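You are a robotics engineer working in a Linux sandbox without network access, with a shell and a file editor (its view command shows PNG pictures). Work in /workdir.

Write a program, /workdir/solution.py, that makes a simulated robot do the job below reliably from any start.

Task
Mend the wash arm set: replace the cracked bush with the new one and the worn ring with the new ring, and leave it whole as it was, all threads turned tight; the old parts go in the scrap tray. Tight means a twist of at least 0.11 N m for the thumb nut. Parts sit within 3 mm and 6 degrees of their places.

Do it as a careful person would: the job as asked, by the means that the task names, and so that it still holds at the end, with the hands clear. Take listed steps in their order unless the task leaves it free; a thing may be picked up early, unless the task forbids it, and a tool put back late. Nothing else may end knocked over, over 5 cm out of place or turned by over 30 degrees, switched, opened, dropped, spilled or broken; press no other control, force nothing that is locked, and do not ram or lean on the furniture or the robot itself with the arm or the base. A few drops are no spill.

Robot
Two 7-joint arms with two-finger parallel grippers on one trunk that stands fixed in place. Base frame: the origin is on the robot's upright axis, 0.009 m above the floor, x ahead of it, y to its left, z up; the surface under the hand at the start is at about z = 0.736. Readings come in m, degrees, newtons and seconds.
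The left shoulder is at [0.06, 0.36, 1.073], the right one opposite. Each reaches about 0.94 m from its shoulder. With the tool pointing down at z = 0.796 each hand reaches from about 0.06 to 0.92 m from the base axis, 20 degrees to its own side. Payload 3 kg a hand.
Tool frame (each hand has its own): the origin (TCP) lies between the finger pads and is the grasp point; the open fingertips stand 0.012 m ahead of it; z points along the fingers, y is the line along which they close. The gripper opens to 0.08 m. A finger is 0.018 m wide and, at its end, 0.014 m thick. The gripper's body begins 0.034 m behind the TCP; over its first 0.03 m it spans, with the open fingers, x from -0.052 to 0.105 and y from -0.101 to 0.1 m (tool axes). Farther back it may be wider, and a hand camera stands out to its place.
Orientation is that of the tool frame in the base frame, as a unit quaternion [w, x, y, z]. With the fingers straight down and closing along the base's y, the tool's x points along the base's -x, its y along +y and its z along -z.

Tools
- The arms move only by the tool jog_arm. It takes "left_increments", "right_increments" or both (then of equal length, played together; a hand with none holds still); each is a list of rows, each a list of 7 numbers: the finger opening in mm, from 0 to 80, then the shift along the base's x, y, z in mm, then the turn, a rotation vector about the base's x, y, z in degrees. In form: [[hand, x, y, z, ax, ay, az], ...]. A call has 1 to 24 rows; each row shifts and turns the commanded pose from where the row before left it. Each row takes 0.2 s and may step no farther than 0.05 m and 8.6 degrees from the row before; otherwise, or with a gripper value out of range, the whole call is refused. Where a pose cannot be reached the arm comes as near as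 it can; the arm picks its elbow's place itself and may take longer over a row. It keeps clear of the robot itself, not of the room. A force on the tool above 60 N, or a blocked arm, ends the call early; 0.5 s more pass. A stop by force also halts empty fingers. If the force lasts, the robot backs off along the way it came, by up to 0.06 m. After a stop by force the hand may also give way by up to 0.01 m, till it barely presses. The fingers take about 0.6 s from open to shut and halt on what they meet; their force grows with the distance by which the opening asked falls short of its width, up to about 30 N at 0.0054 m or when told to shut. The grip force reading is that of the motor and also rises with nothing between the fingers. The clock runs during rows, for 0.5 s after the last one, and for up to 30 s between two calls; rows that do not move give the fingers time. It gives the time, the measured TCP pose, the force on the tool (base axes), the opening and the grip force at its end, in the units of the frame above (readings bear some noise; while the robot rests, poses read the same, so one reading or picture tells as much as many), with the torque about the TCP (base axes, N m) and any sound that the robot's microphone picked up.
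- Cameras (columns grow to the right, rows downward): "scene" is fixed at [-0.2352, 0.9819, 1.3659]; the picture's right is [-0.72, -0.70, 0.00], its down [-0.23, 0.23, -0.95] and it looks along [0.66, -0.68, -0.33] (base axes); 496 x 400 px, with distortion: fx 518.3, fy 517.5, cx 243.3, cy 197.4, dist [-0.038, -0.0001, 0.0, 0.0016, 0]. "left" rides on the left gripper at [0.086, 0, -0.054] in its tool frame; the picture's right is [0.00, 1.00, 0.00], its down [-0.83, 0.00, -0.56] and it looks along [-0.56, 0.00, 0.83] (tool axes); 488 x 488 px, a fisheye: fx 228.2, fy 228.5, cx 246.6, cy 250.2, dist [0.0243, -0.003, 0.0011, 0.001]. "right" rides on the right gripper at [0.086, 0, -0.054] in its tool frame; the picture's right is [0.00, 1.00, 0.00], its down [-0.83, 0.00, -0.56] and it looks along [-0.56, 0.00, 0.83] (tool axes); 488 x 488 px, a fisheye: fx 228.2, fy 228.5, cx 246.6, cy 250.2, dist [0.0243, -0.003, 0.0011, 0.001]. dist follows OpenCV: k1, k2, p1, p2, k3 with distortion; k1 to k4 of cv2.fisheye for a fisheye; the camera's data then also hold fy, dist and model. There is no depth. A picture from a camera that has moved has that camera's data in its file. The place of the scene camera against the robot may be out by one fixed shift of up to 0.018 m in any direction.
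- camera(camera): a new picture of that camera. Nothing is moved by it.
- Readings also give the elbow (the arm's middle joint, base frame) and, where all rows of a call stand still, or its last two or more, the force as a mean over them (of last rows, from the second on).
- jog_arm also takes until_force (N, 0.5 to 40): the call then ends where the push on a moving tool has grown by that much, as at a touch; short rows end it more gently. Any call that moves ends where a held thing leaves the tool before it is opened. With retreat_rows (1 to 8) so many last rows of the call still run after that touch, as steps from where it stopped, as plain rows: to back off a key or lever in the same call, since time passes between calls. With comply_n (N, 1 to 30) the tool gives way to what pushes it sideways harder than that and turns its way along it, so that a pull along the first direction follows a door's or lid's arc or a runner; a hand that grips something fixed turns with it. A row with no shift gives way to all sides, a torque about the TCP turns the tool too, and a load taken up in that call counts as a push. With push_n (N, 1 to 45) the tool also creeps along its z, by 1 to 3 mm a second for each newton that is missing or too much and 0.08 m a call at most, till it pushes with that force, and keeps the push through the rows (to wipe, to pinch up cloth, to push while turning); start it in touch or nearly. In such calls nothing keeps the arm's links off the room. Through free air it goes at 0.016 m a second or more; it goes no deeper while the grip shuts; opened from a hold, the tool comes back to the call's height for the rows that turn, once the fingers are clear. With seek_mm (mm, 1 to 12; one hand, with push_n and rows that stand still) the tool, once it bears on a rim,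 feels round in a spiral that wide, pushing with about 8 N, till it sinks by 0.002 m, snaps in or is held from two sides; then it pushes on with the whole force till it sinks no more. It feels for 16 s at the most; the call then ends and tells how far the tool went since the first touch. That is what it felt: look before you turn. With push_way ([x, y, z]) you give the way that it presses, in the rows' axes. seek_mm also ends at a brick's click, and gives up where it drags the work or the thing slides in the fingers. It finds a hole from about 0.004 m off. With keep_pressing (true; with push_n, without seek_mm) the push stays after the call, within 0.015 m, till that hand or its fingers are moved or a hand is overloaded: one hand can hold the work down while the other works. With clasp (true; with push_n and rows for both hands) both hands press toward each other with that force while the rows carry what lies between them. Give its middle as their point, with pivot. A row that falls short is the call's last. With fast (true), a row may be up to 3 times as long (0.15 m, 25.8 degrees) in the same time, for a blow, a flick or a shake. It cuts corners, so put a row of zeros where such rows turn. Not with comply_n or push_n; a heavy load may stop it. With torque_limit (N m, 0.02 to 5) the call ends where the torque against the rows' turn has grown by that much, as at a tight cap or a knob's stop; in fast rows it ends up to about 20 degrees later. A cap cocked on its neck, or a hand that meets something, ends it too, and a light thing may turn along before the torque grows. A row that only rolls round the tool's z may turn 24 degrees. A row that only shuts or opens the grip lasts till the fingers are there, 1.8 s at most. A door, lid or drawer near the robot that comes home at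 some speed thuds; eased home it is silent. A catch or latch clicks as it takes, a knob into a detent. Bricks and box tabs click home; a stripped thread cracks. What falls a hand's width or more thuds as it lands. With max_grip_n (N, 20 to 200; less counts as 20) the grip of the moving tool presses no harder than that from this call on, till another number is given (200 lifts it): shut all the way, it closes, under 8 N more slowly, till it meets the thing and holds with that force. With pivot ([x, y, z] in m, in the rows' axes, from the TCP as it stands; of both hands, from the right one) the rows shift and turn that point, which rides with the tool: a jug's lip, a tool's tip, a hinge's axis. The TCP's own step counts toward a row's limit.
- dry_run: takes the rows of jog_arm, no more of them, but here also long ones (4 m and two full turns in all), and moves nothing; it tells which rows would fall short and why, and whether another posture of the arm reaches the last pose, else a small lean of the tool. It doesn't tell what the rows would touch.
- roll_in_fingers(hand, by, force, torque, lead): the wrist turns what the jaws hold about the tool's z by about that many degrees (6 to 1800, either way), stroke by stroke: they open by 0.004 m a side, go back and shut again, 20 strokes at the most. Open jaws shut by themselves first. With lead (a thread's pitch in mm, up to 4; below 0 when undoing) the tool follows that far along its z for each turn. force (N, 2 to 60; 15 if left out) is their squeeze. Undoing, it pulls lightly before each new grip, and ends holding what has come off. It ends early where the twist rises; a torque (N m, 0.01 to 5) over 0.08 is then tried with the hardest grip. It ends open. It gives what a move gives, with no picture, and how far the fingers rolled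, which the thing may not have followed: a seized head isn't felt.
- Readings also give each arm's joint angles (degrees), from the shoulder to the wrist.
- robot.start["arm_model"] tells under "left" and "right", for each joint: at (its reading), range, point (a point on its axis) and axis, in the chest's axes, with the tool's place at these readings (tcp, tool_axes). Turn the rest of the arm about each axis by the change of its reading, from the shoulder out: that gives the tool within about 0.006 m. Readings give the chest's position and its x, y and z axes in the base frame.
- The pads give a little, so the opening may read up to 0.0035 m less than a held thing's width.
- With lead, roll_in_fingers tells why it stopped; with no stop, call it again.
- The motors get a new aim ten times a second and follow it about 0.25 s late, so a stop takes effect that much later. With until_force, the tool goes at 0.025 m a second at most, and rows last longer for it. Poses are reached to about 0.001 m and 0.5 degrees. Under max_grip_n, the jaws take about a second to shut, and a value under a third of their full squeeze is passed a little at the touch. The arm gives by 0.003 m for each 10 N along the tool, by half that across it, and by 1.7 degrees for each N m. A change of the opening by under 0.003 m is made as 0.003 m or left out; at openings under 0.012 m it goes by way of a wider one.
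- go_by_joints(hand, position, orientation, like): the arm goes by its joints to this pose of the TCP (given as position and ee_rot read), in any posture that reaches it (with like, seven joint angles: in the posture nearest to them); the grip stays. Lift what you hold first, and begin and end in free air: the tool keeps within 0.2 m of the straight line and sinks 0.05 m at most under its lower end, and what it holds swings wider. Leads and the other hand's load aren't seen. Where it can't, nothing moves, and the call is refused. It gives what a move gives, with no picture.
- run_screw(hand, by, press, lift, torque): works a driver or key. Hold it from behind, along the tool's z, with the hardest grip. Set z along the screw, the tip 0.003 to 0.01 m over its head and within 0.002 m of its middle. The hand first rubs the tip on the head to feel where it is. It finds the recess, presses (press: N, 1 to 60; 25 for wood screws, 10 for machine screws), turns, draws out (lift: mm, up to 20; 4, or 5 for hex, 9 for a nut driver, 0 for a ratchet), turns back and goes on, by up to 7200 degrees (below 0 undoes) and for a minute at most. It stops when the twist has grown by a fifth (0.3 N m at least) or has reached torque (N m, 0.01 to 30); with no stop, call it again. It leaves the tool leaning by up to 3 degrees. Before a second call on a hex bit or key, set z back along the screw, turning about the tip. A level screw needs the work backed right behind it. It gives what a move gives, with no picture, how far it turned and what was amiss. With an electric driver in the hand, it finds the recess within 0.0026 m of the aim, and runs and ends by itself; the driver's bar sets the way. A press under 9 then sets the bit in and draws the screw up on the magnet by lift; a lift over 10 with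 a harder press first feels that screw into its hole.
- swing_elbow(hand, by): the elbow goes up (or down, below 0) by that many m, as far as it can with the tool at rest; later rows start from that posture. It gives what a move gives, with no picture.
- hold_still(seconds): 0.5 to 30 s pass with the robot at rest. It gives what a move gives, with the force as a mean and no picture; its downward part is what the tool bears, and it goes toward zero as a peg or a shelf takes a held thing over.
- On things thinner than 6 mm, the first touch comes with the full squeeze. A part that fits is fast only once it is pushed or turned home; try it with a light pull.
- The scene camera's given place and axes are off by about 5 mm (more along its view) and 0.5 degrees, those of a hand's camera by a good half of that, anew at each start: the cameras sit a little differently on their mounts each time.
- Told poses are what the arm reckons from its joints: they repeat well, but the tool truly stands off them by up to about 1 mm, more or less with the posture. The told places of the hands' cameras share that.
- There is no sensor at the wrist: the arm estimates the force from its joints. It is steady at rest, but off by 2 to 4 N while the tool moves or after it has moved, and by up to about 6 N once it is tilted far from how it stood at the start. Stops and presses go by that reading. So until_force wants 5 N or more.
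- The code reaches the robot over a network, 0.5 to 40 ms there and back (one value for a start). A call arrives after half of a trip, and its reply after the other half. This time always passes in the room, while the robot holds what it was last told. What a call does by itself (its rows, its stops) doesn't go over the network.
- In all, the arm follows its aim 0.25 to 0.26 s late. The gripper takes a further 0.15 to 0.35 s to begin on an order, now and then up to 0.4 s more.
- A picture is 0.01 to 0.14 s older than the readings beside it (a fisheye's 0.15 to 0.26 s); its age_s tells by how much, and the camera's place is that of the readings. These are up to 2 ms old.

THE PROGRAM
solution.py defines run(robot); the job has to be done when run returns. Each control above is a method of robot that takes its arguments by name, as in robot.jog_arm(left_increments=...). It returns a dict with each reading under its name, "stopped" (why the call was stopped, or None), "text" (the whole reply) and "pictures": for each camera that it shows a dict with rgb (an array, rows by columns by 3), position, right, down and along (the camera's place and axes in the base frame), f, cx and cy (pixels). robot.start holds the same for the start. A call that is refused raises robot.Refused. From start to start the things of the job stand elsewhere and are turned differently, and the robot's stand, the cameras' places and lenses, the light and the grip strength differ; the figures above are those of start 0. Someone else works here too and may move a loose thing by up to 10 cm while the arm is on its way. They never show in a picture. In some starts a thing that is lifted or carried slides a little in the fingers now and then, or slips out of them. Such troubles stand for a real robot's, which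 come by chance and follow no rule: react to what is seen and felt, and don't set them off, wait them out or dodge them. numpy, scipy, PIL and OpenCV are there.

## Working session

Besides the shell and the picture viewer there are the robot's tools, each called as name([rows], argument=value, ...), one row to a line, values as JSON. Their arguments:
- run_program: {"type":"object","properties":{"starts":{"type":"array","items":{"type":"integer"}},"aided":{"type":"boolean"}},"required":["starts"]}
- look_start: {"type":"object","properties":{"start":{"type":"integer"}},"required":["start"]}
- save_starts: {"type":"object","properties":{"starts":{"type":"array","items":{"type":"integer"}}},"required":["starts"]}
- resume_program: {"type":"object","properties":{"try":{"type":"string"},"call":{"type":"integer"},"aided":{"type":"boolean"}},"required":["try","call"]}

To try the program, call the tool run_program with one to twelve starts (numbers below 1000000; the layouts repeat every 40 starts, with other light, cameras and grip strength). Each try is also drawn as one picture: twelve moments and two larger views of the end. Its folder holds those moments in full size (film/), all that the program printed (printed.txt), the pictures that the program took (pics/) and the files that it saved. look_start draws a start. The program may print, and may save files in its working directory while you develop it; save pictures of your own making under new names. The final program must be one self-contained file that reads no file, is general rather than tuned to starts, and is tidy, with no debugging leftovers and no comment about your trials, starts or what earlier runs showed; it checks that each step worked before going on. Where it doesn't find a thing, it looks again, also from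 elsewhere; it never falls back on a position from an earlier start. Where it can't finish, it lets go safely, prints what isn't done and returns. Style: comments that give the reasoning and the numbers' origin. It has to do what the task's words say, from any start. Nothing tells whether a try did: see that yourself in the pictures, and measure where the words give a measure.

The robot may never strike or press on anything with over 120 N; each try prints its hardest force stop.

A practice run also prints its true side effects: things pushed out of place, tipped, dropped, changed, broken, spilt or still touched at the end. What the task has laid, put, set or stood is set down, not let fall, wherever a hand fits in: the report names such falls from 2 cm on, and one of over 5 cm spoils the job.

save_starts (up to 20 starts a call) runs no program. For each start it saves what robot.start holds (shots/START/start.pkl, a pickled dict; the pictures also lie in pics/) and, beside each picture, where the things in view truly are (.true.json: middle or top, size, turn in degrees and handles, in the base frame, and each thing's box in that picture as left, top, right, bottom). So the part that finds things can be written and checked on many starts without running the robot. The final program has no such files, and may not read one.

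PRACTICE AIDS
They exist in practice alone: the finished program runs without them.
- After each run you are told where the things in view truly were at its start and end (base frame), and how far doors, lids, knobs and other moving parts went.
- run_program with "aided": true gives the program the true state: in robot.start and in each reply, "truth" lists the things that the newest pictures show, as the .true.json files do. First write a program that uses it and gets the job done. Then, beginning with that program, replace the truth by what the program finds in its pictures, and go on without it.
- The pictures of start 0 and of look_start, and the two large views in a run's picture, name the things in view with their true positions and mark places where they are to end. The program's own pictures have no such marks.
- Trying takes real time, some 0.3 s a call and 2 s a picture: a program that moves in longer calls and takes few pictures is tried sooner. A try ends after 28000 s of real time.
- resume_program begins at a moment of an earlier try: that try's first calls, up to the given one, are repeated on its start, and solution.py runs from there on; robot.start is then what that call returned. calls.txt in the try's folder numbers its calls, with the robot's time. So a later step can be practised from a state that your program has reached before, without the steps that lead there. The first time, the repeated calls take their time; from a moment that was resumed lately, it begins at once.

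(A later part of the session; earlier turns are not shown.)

```bash
cd /workdir && sed -n 420,900p dev/sol.py
```

```text
                     else np.log([140.0] * 3))

    def set_mount(self, mount):
        self.mount, self.camera = mount, self.tool @ mount @ self.told

    def project(self, points):
        lens, seen = self.lens, self.camera.local(points)
        off_axis = np.hypot(seen[..., 0], seen[..., 1]) + 1e-9
        angle = np.arctan2(off_axis, seen[..., 2])
        scale = angle * np.polyval([*lens["dist"][::-1], 1], angle ** 2) / off_axis
        return seen[..., :2] * scale[..., None] * (lens["f"], lens["fy"]) + (lens["cx"], lens["cy"])

    def sees(self, points, blockers=()):
        """Which points lie in the image circle, behind neither the hand nor a (pose, solids)."""
        pixels, size = self.project(points), len(self.log)
        seen = (apart(pixels, (self.lens["cx"], self.lens["cy"])) < 0.52 * size)
        seen &= (abs(pixels - size / 2) < size / 2 - 4).all(-1)
        for pose, solids in [(self.tool, self.hand), *blockers]:
            eye, local = pose.local(self.camera.p), pose.local(points[seen])
            seen[seen] = ~np.any([solid.hides(eye, local) for solid in solids], 0)
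        return seen

    def likeness(self, log_colours, colour):
        """From 0 to 1. Strong colours vary more with the light, and brightness most."""
        red, green, blue = np.moveaxis(log_colours - self.grey, -1, 0)
        spread = [0.13 + 0.25 * np.hypot(*colour[:2])] * 2 + [0.45 + 0.3 * abs(colour[2])]
        off = (np.stack([red - green, blue - green, green], -1) - colour) / spread
        return np.exp(-0.5 * (off ** 2).sum(-1))

    def nearest_edges(self, points, directions, reach):
        """For each model point the best edge within reach pixels: its pixel, normal and weight."""
        pixels = self.project(points)
        normals = (self.project(points + 0.1 * directions) - pixels)[:, ::-1] * (-1, 1)
        normals /= np.linalg.norm(normals, axis=1, keepdims=True) + 1e-12
        offsets = np.arange(-reach - 0.5, reach + 0.6, 0.5)
        across = pixels[:, None] + offsets[:, None] * normals[:, None]
        slope = sum(sample(g, across) * normals[:, None, k, None] for k, g in enumerate(self.gradients))
        slope = cv2.GaussianBlur(np.linalg.norm(slope, axis=-1), (3, 1), 0)
        before, at, after = slope[:, :-2], slope[:, 1:-1], slope[:, 2:]
        peaks = at * ((at > before) & (at >= after)) * np.exp(-(offsets[1:-1] / reach) ** 2)
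        peak = np.arange(len(points)), peaks.argmax(1)
        before, at, after, found = before[peak], at[peak], after[peak], peaks[peak] > 0
        offset = offsets[peak[1] + 1] + found * 0.25 * (before - after) / np.minimum(before - 2 * at + after, -1e-6)
        # Grain makes slopes of 1 to 2 grey levels a pixel.
        return pixels + offset[:, None] * normals, normals, found * at ** 2 / (at ** 2 + 2.5 ** 2)

    def plan(self, centre, radius, cell):
        """A level square of points round centre, the colours seen there and which are seen."""
        axis = np.arange(-(radius // cell), radius // cell + 1) * cell
        points = centre + np.dstack([*np.meshgrid(axis, axis), np.zeros((len(axis),) * 2)])
        seen = cv2.resize(np.float32(self.sees(points[::3, ::3])), points.shape[:2]) > 0.9
        return points, sample(self.log, self.project(points)), seen

    def candidates(self, thing, centre, radius, allowed, count=6):
        """Likely poses of an upright thing at allowed places within radius of centre, at centre's height.

        The picture is flattened onto the level of the thing's upper side. There it
        looks the same wherever it lies, so one template of edges and colour finds it.
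        """
        cell, level = 2.0, thing.patch[0, 2]
        edges = thing.outline(np.array([0.1, 0, 1000]))
        edges = edges[abs(edges[:, 2] - level) < 7]
        rim = int(np.hypot(*edges[:, :2].T).max() / cell) + 1
        points, colours, seen = self.plan(centre + level * UP, radius + rim * cell, cell)
        layers = np.dstack([edge_directions(colours, 0.7), self.likeness(colours, thing.colour)])
        layers = np.float32(layers * seen[..., None])
        yaws = np.arange(0, 180, 2.0) if thing.long else [self.tool.yaw]
        scores = []
        for yaw in yaws:
            template, axes = np.zeros((2 * rim + 1, 2 * rim + 1, 3), np.float32), turn(z=yaw)
            x, y = np.rint(edges[:, :3] @ axes.T / cell).astype(int).T[:2] + rim
            np.add.at(template[..., :2], (y, x), doubled(edges[:, 3:] @ axes.T) / len(edges))
            x, y = np.rint(thing.patch @ axes.T / cell).astype(int).T[:2] + rim
            np.add.at(template[..., 2], (y, x), 0.6 / len(x))
            scores.append(cv2.matchTemplate(layers, template, cv2.TM_CCORR))
        score, best_yaw, points = np.max(scores, 0), np.argmax(scores, 0), points[rim:-rim, rim:-rim]
        score[~allowed(points)] = -1
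        poses = []
        for _ in range(count):
            at = np.unravel_index(score.argmax(), score.shape)
            poses.append(upright(points[at] - level * UP, yaws[best_yaw[at]]))
            score[apart(points, points[at]) < 12] = -1
        return poses


class Fit(NamedTuple):
    pose: Pose
    match: float      # the share of the visible outline that lies on an edge
    visible: float    # the share of the outline that is in view


def fit(views, outline, pose, play, solids=(), blockers=(), reaches=(8, 5, 3, 2), mount_play=(0,) * 6):
    """Move an outline onto the edges in the views.

    play is the expected error of pose, as three shifts and three turns in its own axes;
    0 fixes one. mount_play frees the views' mount in the same way. solids are the
    thing's own, which hide parts of its outline. Each round looks for edges in a
    narrower band, and edges that disagree with the rest lose their weight.
    """
    play, mounts = np.array([*play, *mount_play], float), [view.mount for view in views]
    free, state, pairs = np.flatnonzero(play), np.zeros(12), []

    def misses(state):
        placed = pose.nudged(state[:6])
        for view, mount in zip(views, mounts):
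            view.set_mount(mount.nudged(state[6:]))
        return np.concatenate([((view.project(placed.world(points)) - pixels) * normals).sum(1)
                               for view, points, pixels, normals, _ in pairs])

    for reach in reaches:
        placed, pairs, shares = pose.nudged(state[:6]), [], []
        for view in views:
            edges = outline(placed.local(view.camera.p))
            seen = view.sees(placed.world(edges[:, :3]), [*blockers, (placed, solids)])
            shares.append(seen.mean())
            if seen.sum() > 12:
                points, directions = edges[seen, :3], edges[seen, 3:] @ placed.R.T
                pairs.append((view, points, *view.nearest_edges(placed.world(points), directions, reach)))
        if not pairs:
            return Fit(placed, 0, 0)
        strength, miss = np.concatenate([pair[-1] for pair in pairs]), misses(state)
        slopes = np.column_stack([(misses(state + 0.05 * np.eye(12)[k]) - miss) / 0.05 for k in free])
        step = np.zeros(len(free))
        for scale in np.geomspace(reach / 2, max(0.5, reach / 6), 6):
            weighted = slopes.T * strength / (1 + ((miss + slopes @ step) / scale) ** 2) ** 2
            step = -np.linalg.solve(weighted @ slopes + np.diag(play[free] ** -2),
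                                    weighted @ miss + state[free] / play[free] ** 2)
        state[free] += step
        miss = misses(state)
    return Fit(pose.nudged(state[:6]), np.mean(strength * np.exp(-miss ** 2)), np.mean(shares))


def sight_fingers(view, opening):
    """Where the fingers appear to be, as a nudge of the tool, or None if they can't be made out.

    The camera sits up to 8 mm off its told place. The fingers are always in the picture
    and their true place is known, so they tell that error.
    """
    edges = finger_outline(opening)
    shifts = grid(np.arange(-9, 10, 3), np.arange(-9, 10), np.arange(-9, 10)) @ turn(y=36).T  # x along the view
    points = view.tool.world(edges[:, :3] + shifts[:, None])
    pixels = view.project(points)
    expected = doubled(view.project(points + 0.1 * edges[:, 3:] @ view.tool.R.T) - pixels)
    agreement = (sample(edge_directions(view.log, 1.3), pixels) * expected).sum(-1).mean(1)
    guess = view.tool @ Pose(shifts[agreement.argmax()])
    found = fit([view], lambda eye: edges, guess, (3, 3, 3, 0.3, 0, 0.3), reaches=(4, 3, 2))
    seen = view.tool.inverse() @ found.pose
    return np.append(seen.p, turn_vector(seen.R)) if found.match > 0.7 else None


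def find_board(views, height):
    """The board's pose (origin in the middle of its top), from a rough height; or None."""
    green = False
    for view in views:
        points, colours, seen = view.plan(np.array([650, 0, height]), 750, 5)
        green = green | (seen & is_green(colours))
    green = cv2.morphologyEx(np.uint8(green), cv2.MORPH_OPEN, np.ones((3, 3)))
    count, labels, stats, _ = cv2.connectedComponentsWithStats(green)
    fits = []
    for label in 1 + np.argsort(-stats[1:, cv2.CC_STAT_AREA])[:2]:
        middle, _, angle = cv2.minAreaRect(np.float32(points[labels == label][:, :2]))
        fits.append(fit(views, board_outline, upright((*middle, height), wrap(angle, 90)),
                        (20, 20, 20, 0, 0, 5), reaches=(16, 12, 8, 5, 3)))
    found = max(fits, key=lambda found: found.match, default=None)
    return found.pose if found and found.match > 0.35 else None


# ---------------------------------------------------------------------------------
# Motion
# ---------------------------------------------------------------------------------

@dataclass(frozen=True)
class Aim:
    """A place of the TCP. Upright, the camera looks along yaw; lean lifts the camera's side."""
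    p: np.ndarray
    yaw: float
    lean: float = 0

    @property
    def tool(self):
        return Pose(self.p, turn(z=self.yaw) @ turn(y=self.lean + 180))

    def at(self, z):
        return replace(self, p=np.append(self.p[:2], z))

    def raised(self, by):
        return self.at(self.p[2] + by)


class Hand:
    """One arm: its latest readings, what it holds, and its moves."""

    def __init__(self, robot, side):
        self.robot, self.side = robot, side
        self.sign = 1 if side == "left" else -1
        self.shoulder = np.array([60.0, 360 * self.sign, 1073])
        self.jaws = 80            # the opening asked for
        self.part = None          # what it holds
        self.hold = None          # that part's pose in tool axes
        self.resting = False
        self.mount = Pose()
        self.sightings = []       # of the fingers, for the mount
        self.calibrated = False
        self.read(robot.start)

    def read(self, reply, sent=None, way=np.zeros(3)):
        """Take in the readings after a call that was to bring the tool along way to the pose sent.

        Rows add to the commanded pose, round which the tool strays by 0.5. That pose is
        not told, so it is kept track of; rows from the measured one would add the strays up.
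        """
        w, x, y, z = reply[f"{self.side}_ee_rot"]
        self.tool = Pose(1000 * np.array(reply[f"{self.side}_position"]), Rotation.from_quat([x, y, z, w]).as_matrix())
        self.opening = 1000 * reply[f"{self.side}_opening"]
        self.stopped = reply.get("stopped") or ""
        if sent and self.stopped:
            sent = Pose(sent.p + way * (way @ (self.tool.p - sent.p)), sent.R)
        self.sent = sent if sent and sent.differs(self.tool, 100) < 3 else self.tool
        if self.part:
            self.part.pose = self.tool @ self.hold
            if self.opening < self.part.width - 6:     # the pads give by 3.5 at most
                part, self.part = self.part, None
                part.dropped = True
                raise Mishap(f"the {part.name} slipped out of the fingers")
        if any("out of reach" in key for key in reply):
            raise Mishap(f"the {self.side} hand fell short")

    def yaw_at(self, p, roll):
        """The yaw at p with the wrist rolled so far from the arm's line; it rolls from -219 to 109."""
        out = p - self.shoulder
        return np.degrees(np.arctan2(out[1], out[0])) + self.sign * roll

    def posed(self, aim):
        """The tool's pose at an aim. At arm's length it points outward by up to 4 degrees, which gains 15."""
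        tool = aim.tool
        out = tool.world((0, 0, -WRIST)) - self.shoulder
        stretch = np.linalg.norm(out)
        by = np.clip(np.degrees((stretch - STRETCH) / WRIST), 0, 4)
        return Pose(tool.p, turn(*by * np.cross(out / stretch, UP)) @ tool.R)

    def aim_at(self, p, offset, yaw, lean=0):
        """The aim that brings the point offset, in tool axes, to p."""
        rough = Aim(p - Aim(p, yaw, lean).tool.R @ offset, yaw, lean)
        return replace(rough, p=p - self.posed(rough).R @ offset)

    @property
    def aim(self):
        middle = self.yaw_at(self.sent.p, -55)
        yaw = middle + wrap(self.sent.yaw - middle)
        x, _, z = turn(z=-yaw) @ self.sent.R[:, 2]
        lean = np.degrees(np.arctan2(-x, -z))
        return Aim(self.sent.p, yaw, next((usual for usual in (0, LEAN) if abs(lean - usual) < 7), lean))

    def view(self, picture):
        """A picture of this hand's camera as a View; the first few also calibrate the mount."""
        view = View(picture, self.tool)
        if not self.calibrated and self.opening > 50:
            sighting = sight_fingers(view, self.opening)
            if sighting is not None:
                self.sightings.append(sighting)
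                self.mount = Pose().nudged(np.median(self.sightings, 0)).inverse()
                self.calibrated = len(self.sightings) == 4
        view.hand = hand_solids(self.opening)
        view.set_mount(self.mount)
        return view

    def look(self):
        time.sleep(SETTLE)
        return self.view(self.robot.camera(camera=self.side)["pictures"][self.side])

    def rows(self, route, step, swing):
        """Rows through the aims of a route, none longer than step or turning more than swing."""
        rows, start, last = [], self.aim, self.sent
        for end in route:
            askew = turn_vector(last.R @ self.posed(start).R.T)
            tilts = sum(self.posed(aim).differs(aim.tool, 180 / np.pi) for aim in (start, end))
            turns = np.hypot(end.yaw - start.yaw, end.lean - start.lean) + np.linalg.norm(askew)
            count = 1 + int(max(np.linalg.norm(end.p - start.p) / step, turns / (swing - min(tilts, swing / 2))))
            for share in np.arange(1, count + 1) / count:
                tool = self.posed(Aim(start.p + share * (end.p - start.p), start.yaw + share * (end.yaw - start.yaw),
                                      start.lean + share * (end.lean - start.lean)))
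                tool.R = turn(*(1 - share) * askew) @ tool.R
                rows.append([self.jaws, *(tool.p - last.p), *turn_vector(tool.R @ last.R.T)])
                last = tool
            start = end
        return np.array(rows)

    def can_reach(self, route):
        reply = self.robot.dry_run(**{f"{self.side}_increments": self.rows(route, 200, 30)[:24].tolist()})
        return "every row is in reach" in reply["text"]

    def jog(self, rows, **options):
        rows, sent = np.array(rows, float), self.sent
        for row in rows:
            sent = Pose(sent.p + row[1:4], turn(*row[4:]) @ sent.R)
        self.resting = False
        reply = self.robot.jog_arm(**{f"{self.side}_increments": rows.tolist()}, **options)
        self.read(reply, sent, rows[-1, 1:4] / (np.linalg.norm(rows[-1, 1:4]) + 1e-6))

    def go(self, *route, step=42):
        """Through free air."""
        rows = self.rows(route, step, 8.4)
        for first in range(0, len(rows), 24):
            self.jog(rows[first:first + 24])
            if self.stopped:
                raise Mishap(f"the {self.side} hand was stopped: {self.stopped}")
        self.sent = self.sent.toward(self.tool, 0.15)       # lets a wrong count fade away

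    def feel(self, *route, force=TOUCH):
        """Slowly, up to a touch. Tells whether there was one."""
        self.jog(self.rows(route, 20, 4), until_force=force)
        return bool(self.stopped)

    def seek(self):
        """Press down lightly, feeling round in a spiral, till what is held sinks over what it bears on."""
        self.jog([[self.jaws, 0, 0, 0, 0, 0, 0]], push_n=8, push_way=[0, 0, -1], seek_mm=4)

    def set_jaws(self, opening):
        self.jaws = opening
        self.jog([[opening, 0, 0, 0, 0, 0, 0]])

    def grasp(self, part):
        self.set_jaws(0)
        if not -4 < self.opening - part.width < 3:
            raise Mishap(f"the jaws shut to {self.opening:.0f} mm, not on the {part.name}")
        self.take(part)

    def take(self, part):
        """Note that the part is held. The jaws centre what they grip by its middle."""
        self.part, self.hold = part, self.tool.inverse() @ part.facing(part.pose, self.tool.yaw)
        if not part.back:
            self.hold.p[1] = 0

    def release(self, room):
        part, self.part = self.part, None
        part.dropped = False
        self.set_jaws(part.width + room)

    def roll(self, opening, by, rise, **options):
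        """Set the jaws, then roll about the tool's axis, in rows of the 24 degrees allowed for that."""
        self.jaws, count = opening, int(abs(by) / 23.9) + 1
        row = [opening, 0, 0, rise / count, *-self.sent.R[:, 2] * by / count]
        self.jog([[opening, 0, 0, 0, 0, 0, 0]] + [row] * count, **options)


# ---------------------------------------------------------------------------------
# The work place: where things are, and where there is room
# ---------------------------------------------------------------------------------

class Find(NamedTuple):
    score: float      # 1 if all of the thing is in view, and agrees in edges and colour
    pose: Pose
    doubt: float


def best(finds):
    return max(filter(None, finds), key=lambda found: found.score, default=None)


class Bench:
    def __init__(self, board):
        self.board = board
        self.stand, self.tray = make_stand(), make_tray()
        self.nut, self.rinse_arm, self.wash_arm = make_nut(), make_rinse_arm(), make_wash_arm()
        self.old_bush = make_bush("cracked bush", (0.24, -0.5, -0.1))
        self.old_ring = make_ring("worn ring", (0.09, -0.4, 0.15))
        self.new_bush = make_bush("new bush", (0, 0, 0.4))
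        self.new_ring = make_ring("new ring", (-0.38, 0.35, -0.15))
        self.things = [self.stand, self.tray, self.nut, self.rinse_arm, self.wash_arm,
                       self.old_bush, self.old_ring, self.new_bush, self.new_ring]
        self.stack = []           # the parts on the spindle, from the foot up

    def overhang(self, p):
        """How far p lies beyond the board's nearest edge, and the way out across that edge."""
        local = self.board.local(p)[:2]
        axis = (abs(local) - BOARD).argmax()
        return abs(local[axis]) - BOARD[axis], np.sign(local[axis]) * self.board.R[:, axis]

    def floor(self, p):
        """The height of the tray's floor, the stand's plate, the board or the table under p."""
        if self.in_tray(p):
            return self.board.p[2] + TRAY_FLOOR
        if (abs(self.stand.pose.local(p)[:2]) < PLATE[:2]).all():
            return self.board.p[2] + PLATE[2]
        return self.board.p[2] - BOARD_THICKNESS * (self.overhang(p)[0] > 0)

    def grounded(self, thing, pose):
        return upright((*pose.p[:2], self.floor(pose.p) if isinstance(thing, Part) else self.board.p[2]), pose.yaw)

    def ways_to_lie(self, thing, pose):
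        """How a thing may lie at about that pose: at the board's edge on it, beside it or tipped over it."""
        flat, (beyond, out) = self.grounded(thing, pose), self.overhang(pose.p)
        if thing.long or not -10 < beyond < thing.width / 2 + 10:
            return [flat]
        beyond = np.clip(beyond, 0, thing.width / 2)
        slope, on_board = BOARD_THICKNESS / (beyond + thing.width / 2), np.append(pose.p[:2], self.board.p[2])
        return [Pose(on_board, flat.R), Pose(on_board - BOARD_THICKNESS * UP, flat.R),
                Pose(on_board - beyond * slope * UP, turn(*np.degrees(np.arctan(slope)) * np.cross(UP, out)) @ flat.R)]

    def may_lie_at(self, thing, p):
        """Stand and tray are on the board or overhang its front; parts may also lie before or beside it."""
        x, y, _ = np.moveaxis(self.board.local(p), -1, 0)
        if isinstance(thing, Part):
            return x < BOARD[0] - 15
        return (-BOARD[0] - 20 < x) & (x < BOARD[0] - 45) & (abs(y) < BOARD[1])

    def in_tray(self, p):
        return bool(self.tray.pose) and (abs(self.tray.pose.local(p)[:2]) < (55, 40)).all()

    def seat(self, part):
        return self.stand.pose @ Pose(part.seat * UP)

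    def place(self, thing, pose):
        if thing is self.stand:
            for part in self.stack:
                part.pose = pose @ thing.pose.inverse() @ part.pose
        thing.pose = pose

    def blockers(self, *but):
        return [(thing.pose, thing.solids) for thing in self.things if thing.pose and thing not in but]

    def gap(self, points, blockers):
        """The least distance of points to the blockers and to what is off limits."""
        return min(solid.gap(upright(pose.p, pose.yaw).local(points))
                   for pose, solids in [*blockers, (self.board, OFF_LIMITS)] for solid in solids)

    def confirm(self, view, thing, guesses, play):
        """The best Find from any of the guesses that agrees in edges and colour, or None."""
        finds, blockers = [], self.blockers(thing)
        for guess in guesses:
            pose, match, visible = fit([view], thing.outline, guess, play, thing.solids, blockers)
            patch = pose.world(thing.patch)
            patch = patch[view.sees(patch, blockers)]
            if match > 0.4 and visible > 0.3 and len(patch):
                likeness = view.likeness(sample(view.log, view.project(patch)), thing.colour).mean()
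                # A ray that is a little off misses by more the longer and the flatter it is.
                doubt = (0.5 + (np.linalg.norm(pose.p - view.camera.p) / 200) ** 2) / visible
                if likeness > 0.25:
                    finds.append(Find(match + 0.3 * (likeness - 1) + 0.2 * (visible - 1), pose, doubt))
        return best(finds)

    def find(self, view, thing, radius):
        """The Find of a thing that stands or lies, or None.

        It is sought where it was and, unless it is plain to see there, within radius.
        """
        def guesses(pose):
            top, eye = thing.patch.mean(0), view.camera.p
            ray = pose.world(top) - eye
            for way in self.ways_to_lie(thing, pose):     # each moved so that its top stays on the ray
                yield Pose(way.p + eye + ray * (way.world(top) - eye)[2] / ray[2] - way.world(top), way.R)

        tilt = 2 * (not thing.long)
        play = (5, 5, isinstance(thing, Part), tilt, tilt, 5 * thing.long)
        tried = list(guesses(thing.pose)) if thing.pose else []
        found = self.confirm(view, thing, tried, play)
        if not found or found.score < 0.68:
            centre = np.append((thing.pose or self.board).p[:2], self.board.p[2])
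            for candidate in view.candidates(thing, centre, radius, lambda p: self.may_lie_at(thing, p)):
                tried += guesses(candidate)
            found = self.confirm(view, thing, tried, play)
        return found and found._replace(pose=thing.facing(found.pose, (thing.pose or found.pose).yaw))

    def locate(self, thing, *views, radius=MOVED):
        """Measure a thing anew, in the view that shows it best; tells whether it was found."""
        found = best(self.find(view, thing, radius) for view in views)
        if found:
            self.place(thing, found.pose)
            thing.doubt = found.doubt
        return bool(found)

    def follow(self, thing, view):
        """Like locate, but unless the thing has plainly moved, what was known keeps its weight."""
        found = self.find(view, thing, MOVED)
        if found:
            _, pose, doubt = found
            if pose.differs(thing.pose, 100 * thing.long) > 1.5 * doubt:
                thing.doubt = MOVED
            self.place(thing, thing.pose.toward(pose, thing.doubt ** 2 / (thing.doubt ** 2 + doubt ** 2)))
            thing.doubt = min(thing.doubt, doubt)
        return bool(found)
```

```bash
cd /workdir && sed -n 900,1260p dev/sol.py
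```

```text
        return bool(found)

    def locate_on_spindle(self, view, part, heights):
        """Update a part that is on the spindle, with its foot at about one of the heights."""
        yaws = [0, -8, 8, -16, 16] if part.long else [0]
        turned = wrap(part.pose.yaw - self.stand.pose.yaw, 180)
        guesses = [self.stand.pose @ upright(height * UP, turned + yaw) for height in heights for yaw in yaws]
        # The bores have 1 mm of play on the spindle.
        found = self.confirm(view, part, guesses, (0.5, 0.5, 2, 0, 0, 5 * part.long))
        if found and apart(found.pose.p, self.stand.pose.p) < 6:
            part.pose = found.pose
            return True
        return False

    def refresh(self, view, *but):
        """Keep up with all that lies near the hand and in plain view."""
        for thing in self.things:
            if thing.pose and thing not in (*self.stack, *but) and apart(thing.pose.p, view.tool.p) < 300:
                blockers = self.blockers(thing, *(self.stack if thing is self.stand else ()))
                if view.sees(thing.pose.world(thing.patch), blockers).mean() > 0.8:
                    self.follow(thing, view)


# ---------------------------------------------------------------------------------
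# The job
# ---------------------------------------------------------------------------------

class Job:
    def __init__(self, robot):
        self.robot = robot
        self.hands = [Hand(robot, "left"), Hand(robot, "right")]
        self.bench = None
        self.main = None          # the hand that works at the spindle

    def steps(self):
        return [
            ("find the set, the new parts and the tray", self.survey),
            ("take the thumb nut off", lambda: self.lay_aside(self.bench.nut)),
            ("take the rinse arm off", lambda: self.lay_aside(self.bench.rinse_arm)),
            ("put the worn ring in the tray", lambda: self.scrap(self.bench.old_ring)),
            ("take the wash arm off", lambda: self.lay_aside(self.bench.wash_arm)),
            ("put the cracked bush in the tray", lambda: self.scrap(self.bench.old_bush)),
            ("fit the new bush", lambda: self.mount(self.bench.new_bush)),
            ("lay the new ring ready", lambda: self.lay_ready(self.bench.new_ring)),
            ("lay the thumb nut ready", lambda: self.lay_ready(self.bench.nut)),
            ("put the wash arm back", lambda: self.mount(self.bench.wash_arm)),
            ("fit the new ring", lambda: self.mount(self.bench.new_ring)),
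            ("put the rinse arm back", lambda: self.mount(self.bench.rinse_arm)),
            ("screw the thumb nut on tight", lambda: self.mount(self.bench.nut)),
            ("check that the rinse arm is still in line", lambda: self.line_up(self.bench.rinse_arm)),
            ("check that the old parts are still in the tray", self.check_tray),
        ]

    # ----- getting about

    @property
    def carry(self):
        return self.bench.board.p[2] + CARRY

    def along_board(self, hand):
        """The yaw at which the hand's camera is on its own side and looks along the board."""
        return self.bench.board.yaw - 90 * hand.sign

    def nearer_hand(self, thing):
        return min(self.hands, key=lambda hand: apart(hand.shoulder, thing.pose.p))

    def route(self, hand, aim, start=None):
        """Up, over and to the aim at carrying height or above."""
        start, aim = start or hand.aim, aim.at(max(aim.p[2], self.carry))
        route = [start.at(self.carry)] if start.p[2] < self.carry - 3 else []

        def drawn_in(point):
            # Upright, the tool reaches 800; leaning it has to start well inside that.
            out = (point.p - hand.shoulder) * min(1, 700 / apart(point.p, hand.shoulder))
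            return Aim(hand.shoulder + out, point.yaw).at(self.carry + 10)

        if start.lean > LEAN / 2 > aim.lean:
            route.append(drawn_in(start))
        elif start.lean < LEAN / 2 < aim.lean:
            route.append(drawn_in(aim))
        elif hand.part and hand.part.long and abs(aim.yaw - start.yaw) > 10:
            route.append(replace(start.at(self.carry), yaw=aim.yaw))     # swing it where it lay
        return route + [aim]

    def rest(self, hand):
        """Out to the hand's own side, 300 over the board, clear of the work and the other arm."""
        if not hand.resting:
            hand.go(*self.route(hand, Aim(np.array([400, 530 * hand.sign, self.carry + 134]), 0)))
            hand.resting = True

    def travel(self, hand, aim):
        for other in self.hands:
            if other is not hand:
                self.rest(other)
        hand.go(*self.route(hand, aim))

    def first_in_reach(self, options):
        """The first (hand, aim, ...) that the arm can go down to and come back from, or None."""
        for option in options:
            hand, aim = option[:2]
            for other in self.hands:
                if other is not hand:
                    self.rest(other)
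            back = self.route(hand, replace(aim, lean=0), aim)[:-1]
            if hand.can_reach(self.route(hand, aim) + [aim] + back):
                return option
        return None

    # ----- looking

    def survey(self):
        views = [hand.view(self.robot.start["pictures"][hand.side]) for hand in self.hands]
        whole = make_whole_set()
        for x in (500, 620, 400, None):
            # The table is told to be at about 736; the fit finds the board's true height.
            board = find_board(views, 750)
            if board:
                self.bench = bench = Bench(board)
                if bench.locate(whole, *views, radius=300):
                    break
            if x is None:
                raise Stuck("the board with the stand is not to be seen")
            for hand in self.hands:
                hand.go(Aim(np.array([x, 220 * hand.sign, 1080]), 0))
            views = [hand.look() for hand in self.hands]
        self.main = self.nearer_hand(whole)
        views += self.calibrate(whole)
        bench.stand.pose, bench.stand.doubt = whole.pose, 1.5
        bench.stack = [bench.old_bush, bench.wash_arm, bench.old_ring, bench.rinse_arm, bench.nut]
        for part in bench.stack:
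            part.pose = bench.seat(part)
        for thing in (bench.tray, bench.new_bush, bench.new_ring):
            if not bench.locate(thing, *views, radius=480):
                self.search(thing)

    def calibrate(self, whole):
        """Look at the whole set from three sides, for its height and the turn of the camera's mount.

        The bores have 1 mm of play. The fingers tell the camera's place well enough for
        that, but not its pitch, which shows when opposite views have to agree.
        """
        bench, hand, views = self.bench, self.main, []
        for _ in range(ATTEMPTS):
            before = whole.pose
            yaw = [bench.board.yaw, self.along_board(hand), hand.yaw_at(before.p, -55) - STROKE / 2][len(views)]
            ahead = 0 if views else -70
            self.travel(hand, Aim(before.p + bench.board.R @ (ahead, 0, CARRY - ahead), yaw))
            view = hand.look()
            if not bench.locate(whole, view):
                self.search(whole)
            views = views + [view] if apart(before.p, whole.pose.p) < (8 if views else 30) else []
            if len(views) == 3:
                break
        else:
            raise Stuck("the stand does not stay in its place")
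        found = fit(views, whole.outline, whole.pose, (3, 3, 5, 0, 0, 2), whole.solids,
                    reaches=(10, 8, 5, 3, 2), mount_play=(0.1, 0.1, 0.1, 0.3, 0.3, 0.3))
        if found.match < 0.5 or not hand.sightings:
            raise Stuck("the views of the set do not agree")
        hand.mount, hand.calibrated = views[-1].mount, True
        whole.pose, bench.board.p[2] = found.pose, found.pose.p[2]
        bench.board = fit(views, board_outline, bench.board, (5, 5, 0, 0, 0, 0.5)).pose
        return views

    def search(self, thing):
        """Look for a thing from one place after another, beginning near where it was."""
        bench = self.bench
        spots = list(bench.board.world(grid([-180, -20], [-250, 0, 250], [CARRY + 50])))
        if thing.pose:
            spots.sort(key=lambda spot: apart(spot, thing.pose.p))
        for roll in (0, -90):
            for spot in spots:
                hand = min(self.hands, key=lambda hand: apart(hand.shoulder, spot) + 150 * hand.resting)
                aim = Aim(spot, bench.board.yaw + roll * hand.sign)
                if self.first_in_reach([(hand, aim)]):
                    self.travel(hand, aim)
                    if bench.locate(thing, hand.look(), radius=480):
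                        return
        raise Stuck(f"the {thing.name} is not to be found")

    def look_at_stand(self, hand):
        view = hand.look()
        if not self.bench.follow(self.bench.stand, view):
            raise Mishap("the stand is not where it was")
        return view

    def check_hold(self, hand, view):
        """Measure the held part in the fingers: between flat pads it can only slide and pitch."""
        part = hand.part
        play = (3, 0.3, 3, 0.5, 8, 1.5 * part.long)
        tipped = [hand.tool @ Pose(sink * UP, turn(y=pitch)) @ hand.hold
                  for pitch in (0, -8, 8, -16, 16) for sink in (0, 4)]
        found = self.bench.confirm(view, part, tipped, play)
        if found:
            part.pose, hand.hold = found.pose, hand.tool.inverse() @ found.pose
        return bool(found)

    def recover(self, part):
        """After a mishap: lay down what is still held, draw back and find the part again."""
        bench = self.bench
        hand = next((hand for hand in self.hands if not hand.resting), self.main)
        if hand.part:
            self.lift(hand)
            self.lay_down(hand, self.main, part.lean)
            return
        hand.set_jaws(max(hand.jaws, part.width + 12))
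        hand.go(hand.aim.at(max(self.carry, hand.tool.p[2])))
        view = hand.look()
        if not bench.follow(bench.stand, view) and apart(part.pose.p, bench.stand.pose.p) < 60:
            self.search(bench.stand)
        if part in bench.stack:
            bench.stack.remove(part)
        if apart(part.pose.p, bench.stand.pose.p) < 60:
            self.travel(self.main, Aim(bench.stand.pose.p, self.along_board(self.main)))
            view = self.look_at_stand(self.main)
            if bench.locate_on_spindle(view, part, np.arange(part.seat, STUD + 2, 6)):
                bench.stack.append(part)
                return
        part.pose = bench.grounded(part, part.pose)
        if not bench.locate(part, view):
            self.search(part)

    # ----- choosing grips and places

    def grips(self, hand, part, pose, lean, room, blockers):
        """Aims at which the hand holds the part at pose, as (cost, aim), the best first.

        room is how much wider than the part the jaws will open there.
        """
        if lean:
            # The wrist stays on the inner side of the arm's line, or its joints would flip over.
            # They have most room where it is about 690 from the shoulder.
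            yaws = hand.yaw_at(pose.p, np.arange(-170, -25, 10))
            costs = [abs(apart(Aim(pose.p, yaw, lean).tool.world((0, 0, -WRIST)), hand.shoulder) - 690) / 60
                     for yaw in yaws]
        elif part.long:
            held = hand.part.pose.yaw - hand.tool.yaw if hand.part else 0
            yaws, costs = [self.along_board(hand) + wrap(pose.yaw - held - self.along_board(hand), 180)], [0]
        else:
            yaws = self.along_board(hand) + np.arange(-180, 181, 15)
            yaws = yaws[abs(yaws - hand.yaw_at(pose.p, -55)) < 135]
            costs = abs(yaws - (self.along_board(hand) if hand is self.main else 0)) / 90
            beyond, out = self.bench.overhang(pose.p)
            if -3 < beyond < 50:      # at the board's edge the jaws had better close along it
                costs += 6 * abs(np.sin(np.radians(yaws) - np.arctan2(out[1], out[0])))
        if hand.part and hand.aim.lean == lean:
            offset = hand.hold.p
        else:
            # Leaning, the TCP stays 3 short of the bore, which keeps the palm 10 off the spindle.
            offset = Aim(np.zeros(3), 0, lean).tool.local((-3 if lean else part.back, 0, -part.grip))
        options = []
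        for yaw, cost in zip(yaws, costs):
            aim = hand.aim_at(pose.p, offset, yaw, lean)
            if 300 < apart(aim.p, hand.shoulder) < (900 if lean else 820):
                gap = self.bench.gap(hand.posed(aim).world(hand_points(part.width + room)), blockers)
                if gap > MARGIN:
                    options.append((cost + max(0, 12 - gap) / 4, aim))
        return sorted(options, key=lambda option: option[0])

    def spindle_grips(self, part, pose):
        """Aims for a part on the spindle; the grips are made to clear the stand and the stack."""
        blockers = self.bench.blockers(part, self.bench.stand, *self.bench.stack)
        return [aim for _, aim in self.grips(self.main, part, pose, part.lean, 20, blockers)]

    def with_arms_on(self, part):
        """The blockers as they will be when the part's turn comes to go on the spindle."""
        bench = self.bench
        return bench.blockers(part) + [(bench.seat(arm), arm.solids)
                                       for arm in (bench.wash_arm, bench.rinse_arm) if arm.seat < part.seat]

    def free_places(self, hand, taker, lean):
        """Yields (hand, aim) to lay the held part down where taker can grip it at that lean."""
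        bench, part = self.bench, hand.part
        inside = BOARD - abs(part.points[:, 1::-1]).max(0) - 2
        before_board = -BOARD[0] - np.arange(50, 130, 15)       # with room for a finger in between
        local = grid([*before_board, *np.arange(-inside[0], 80, 12)], np.arange(-inside[1], inside[1], 20), [0])
        spots = bench.board.world(local)
        stretch = np.maximum(apart(spots, hand.shoulder), apart(spots, taker.shoulder))
        costs = apart(spots, part.pose.p) + apart(spots, bench.stand.pose.p) + 5 * np.maximum(0, stretch - 720)
        if not part.long:               # small parts show better on the green, and stand firmer off its edge
            costs += 1000 * (local[:, 0] < -BOARD[0]) + 100 * (local[:, 0] < 12 - inside[0])
        if part is bench.nut:           # the strip before the stand is the only one long enough for the arms
            costs += 1000 * (abs(local[:, 1]) < 260)
        now, later = bench.blockers(part), self.with_arms_on(part)
        for wanted in (30, 18, 8):      # 30 lets a finger in between it and its neighbours
            for index in np.argsort(costs):
                pose = bench.grounded(part, upright(spots[index], bench.board.yaw + 90))
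                if stretch[index] < 785 and bench.gap(pose.world(part.points), later) > wanted:
                    if self.grips(taker, part, pose, lean, 20, later):
                        for _, aim in self.grips(hand, part, pose, hand.aim.lean, 12, now)[:2]:
                            yield hand, aim

    def tray_places(self, hand):
        """(hand, aim) to lay the held part in the tray, the best first."""
        bench, part = self.bench, hand.part
        blockers, options = bench.blockers(part), []
        for x, y in grid(np.arange(-36, 37, 12), [-12, 0, 12]):
            pose = bench.tray.pose @ Pose((x, y, TRAY_FLOOR))
            gap = bench.gap(pose.world(part.points), blockers)
            if gap > MARGIN:
                # The ring comes first and goes to one end, so that the bush has room.
                cost = max(0, 10 - gap) / 4 - (abs(x) / 10 if part is bench.old_ring else 0)
                options += [(cost + more, aim) for more, aim in self.grips(hand, part, pose, 0, 8, blockers)[:1]]
        return [(hand, aim) for _, aim in sorted(options, key=lambda option: option[0])[:6]]

    # ----- gripping and setting down

    def reach_for(self, part):
        """Bring the main hand's open jaws round a part on the spindle."""
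        bench, hand = self.bench, self.main
        option = self.first_in_reach((hand, aim) for aim in self.spindle_grips(part, part.pose))
        if not option:
            raise Stuck(f"the {part.name} on the spindle is out of reach")
        aim, before = option[1], part.pose
        hand.jaws = part.width + 20
        self.travel(hand, aim)
        view = self.look_at_stand(hand)
        bench.refresh(view, bench.stand)
        if apart(before.p, part.pose.p) > 10:
            raise Mishap("the stand has been moved")
        if not bench.locate_on_spindle(view, part, [part.pose.p[2] - bench.board.p[2]]):
            raise Mishap(f"the {part.name} is not seen on the spindle")
        if abs(part.pose.p[2] - bench.seat(part).p[2]) < 4:
            part.pose.p = bench.seat(part).p
        aim = min(self.spindle_grips(part, part.pose), key=lambda new: abs(new.yaw - aim.yaw), default=aim)
        self.descend(hand, aim, 10)

    def descend(self, hand, aim, slowly):
        """Straight down to a grip, feeling the way over the last stretch."""
        above = [aim.at(hand.tool.p[2])] if apart(aim.p, hand.tool.p) > 2 else []
        hand.go(*above, aim.raised(slowly), step=25)
        if hand.feel(aim) and hand.tool.p[2] > aim.p[2] + 3:
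            raise Mishap("the hand met something on its way down")

    def lift(self, hand):
        """Raise the held part to carrying height; along the spindle so gently that the stand stays."""
        part, stand = hand.part, self.bench.stand.pose
        if apart(part.pose.p, stand.p) < 10:
            for _ in range(3):
                clear = hand.aim.raised(max(1, stand.p[2] + SHAFT + 3 - part.pose.p[2]))
                if not hand.feel(clear, force=12):
                    break
            else:
                hand.release(12)
                raise Mishap(f"the {part.name} binds on the spindle")
        hand.go(hand.aim.at(self.carry), step=30)

    def best_grip(self, part, taker, lean):
        """(hand, aim, room) for a lying part, by taker at that lean if that will do; or None."""
        other, blockers = self.hands[taker is self.hands[0]], self.bench.blockers(part)
        ways = [(taker, lean if part.pose.tilt < 8 else 0), (taker, 0), (other, 0), (taker, LEAN), (other, LEAN)]
        return self.first_in_reach(
            (hand, aim, room) for hand, lean in dict.fromkeys(ways) if not (lean and part.long) for room in (20, 10)
            for _, aim in self.grips(hand, part, part.pose, lean, room, blockers)[:5])

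    def pick_up(self, part, taker, lean):
        """Take a part from wherever it is; gives the hand that has it."""
        bench = self.bench
        if part in bench.stack:
            if part is bench.nut:
                self.unscrew()
```

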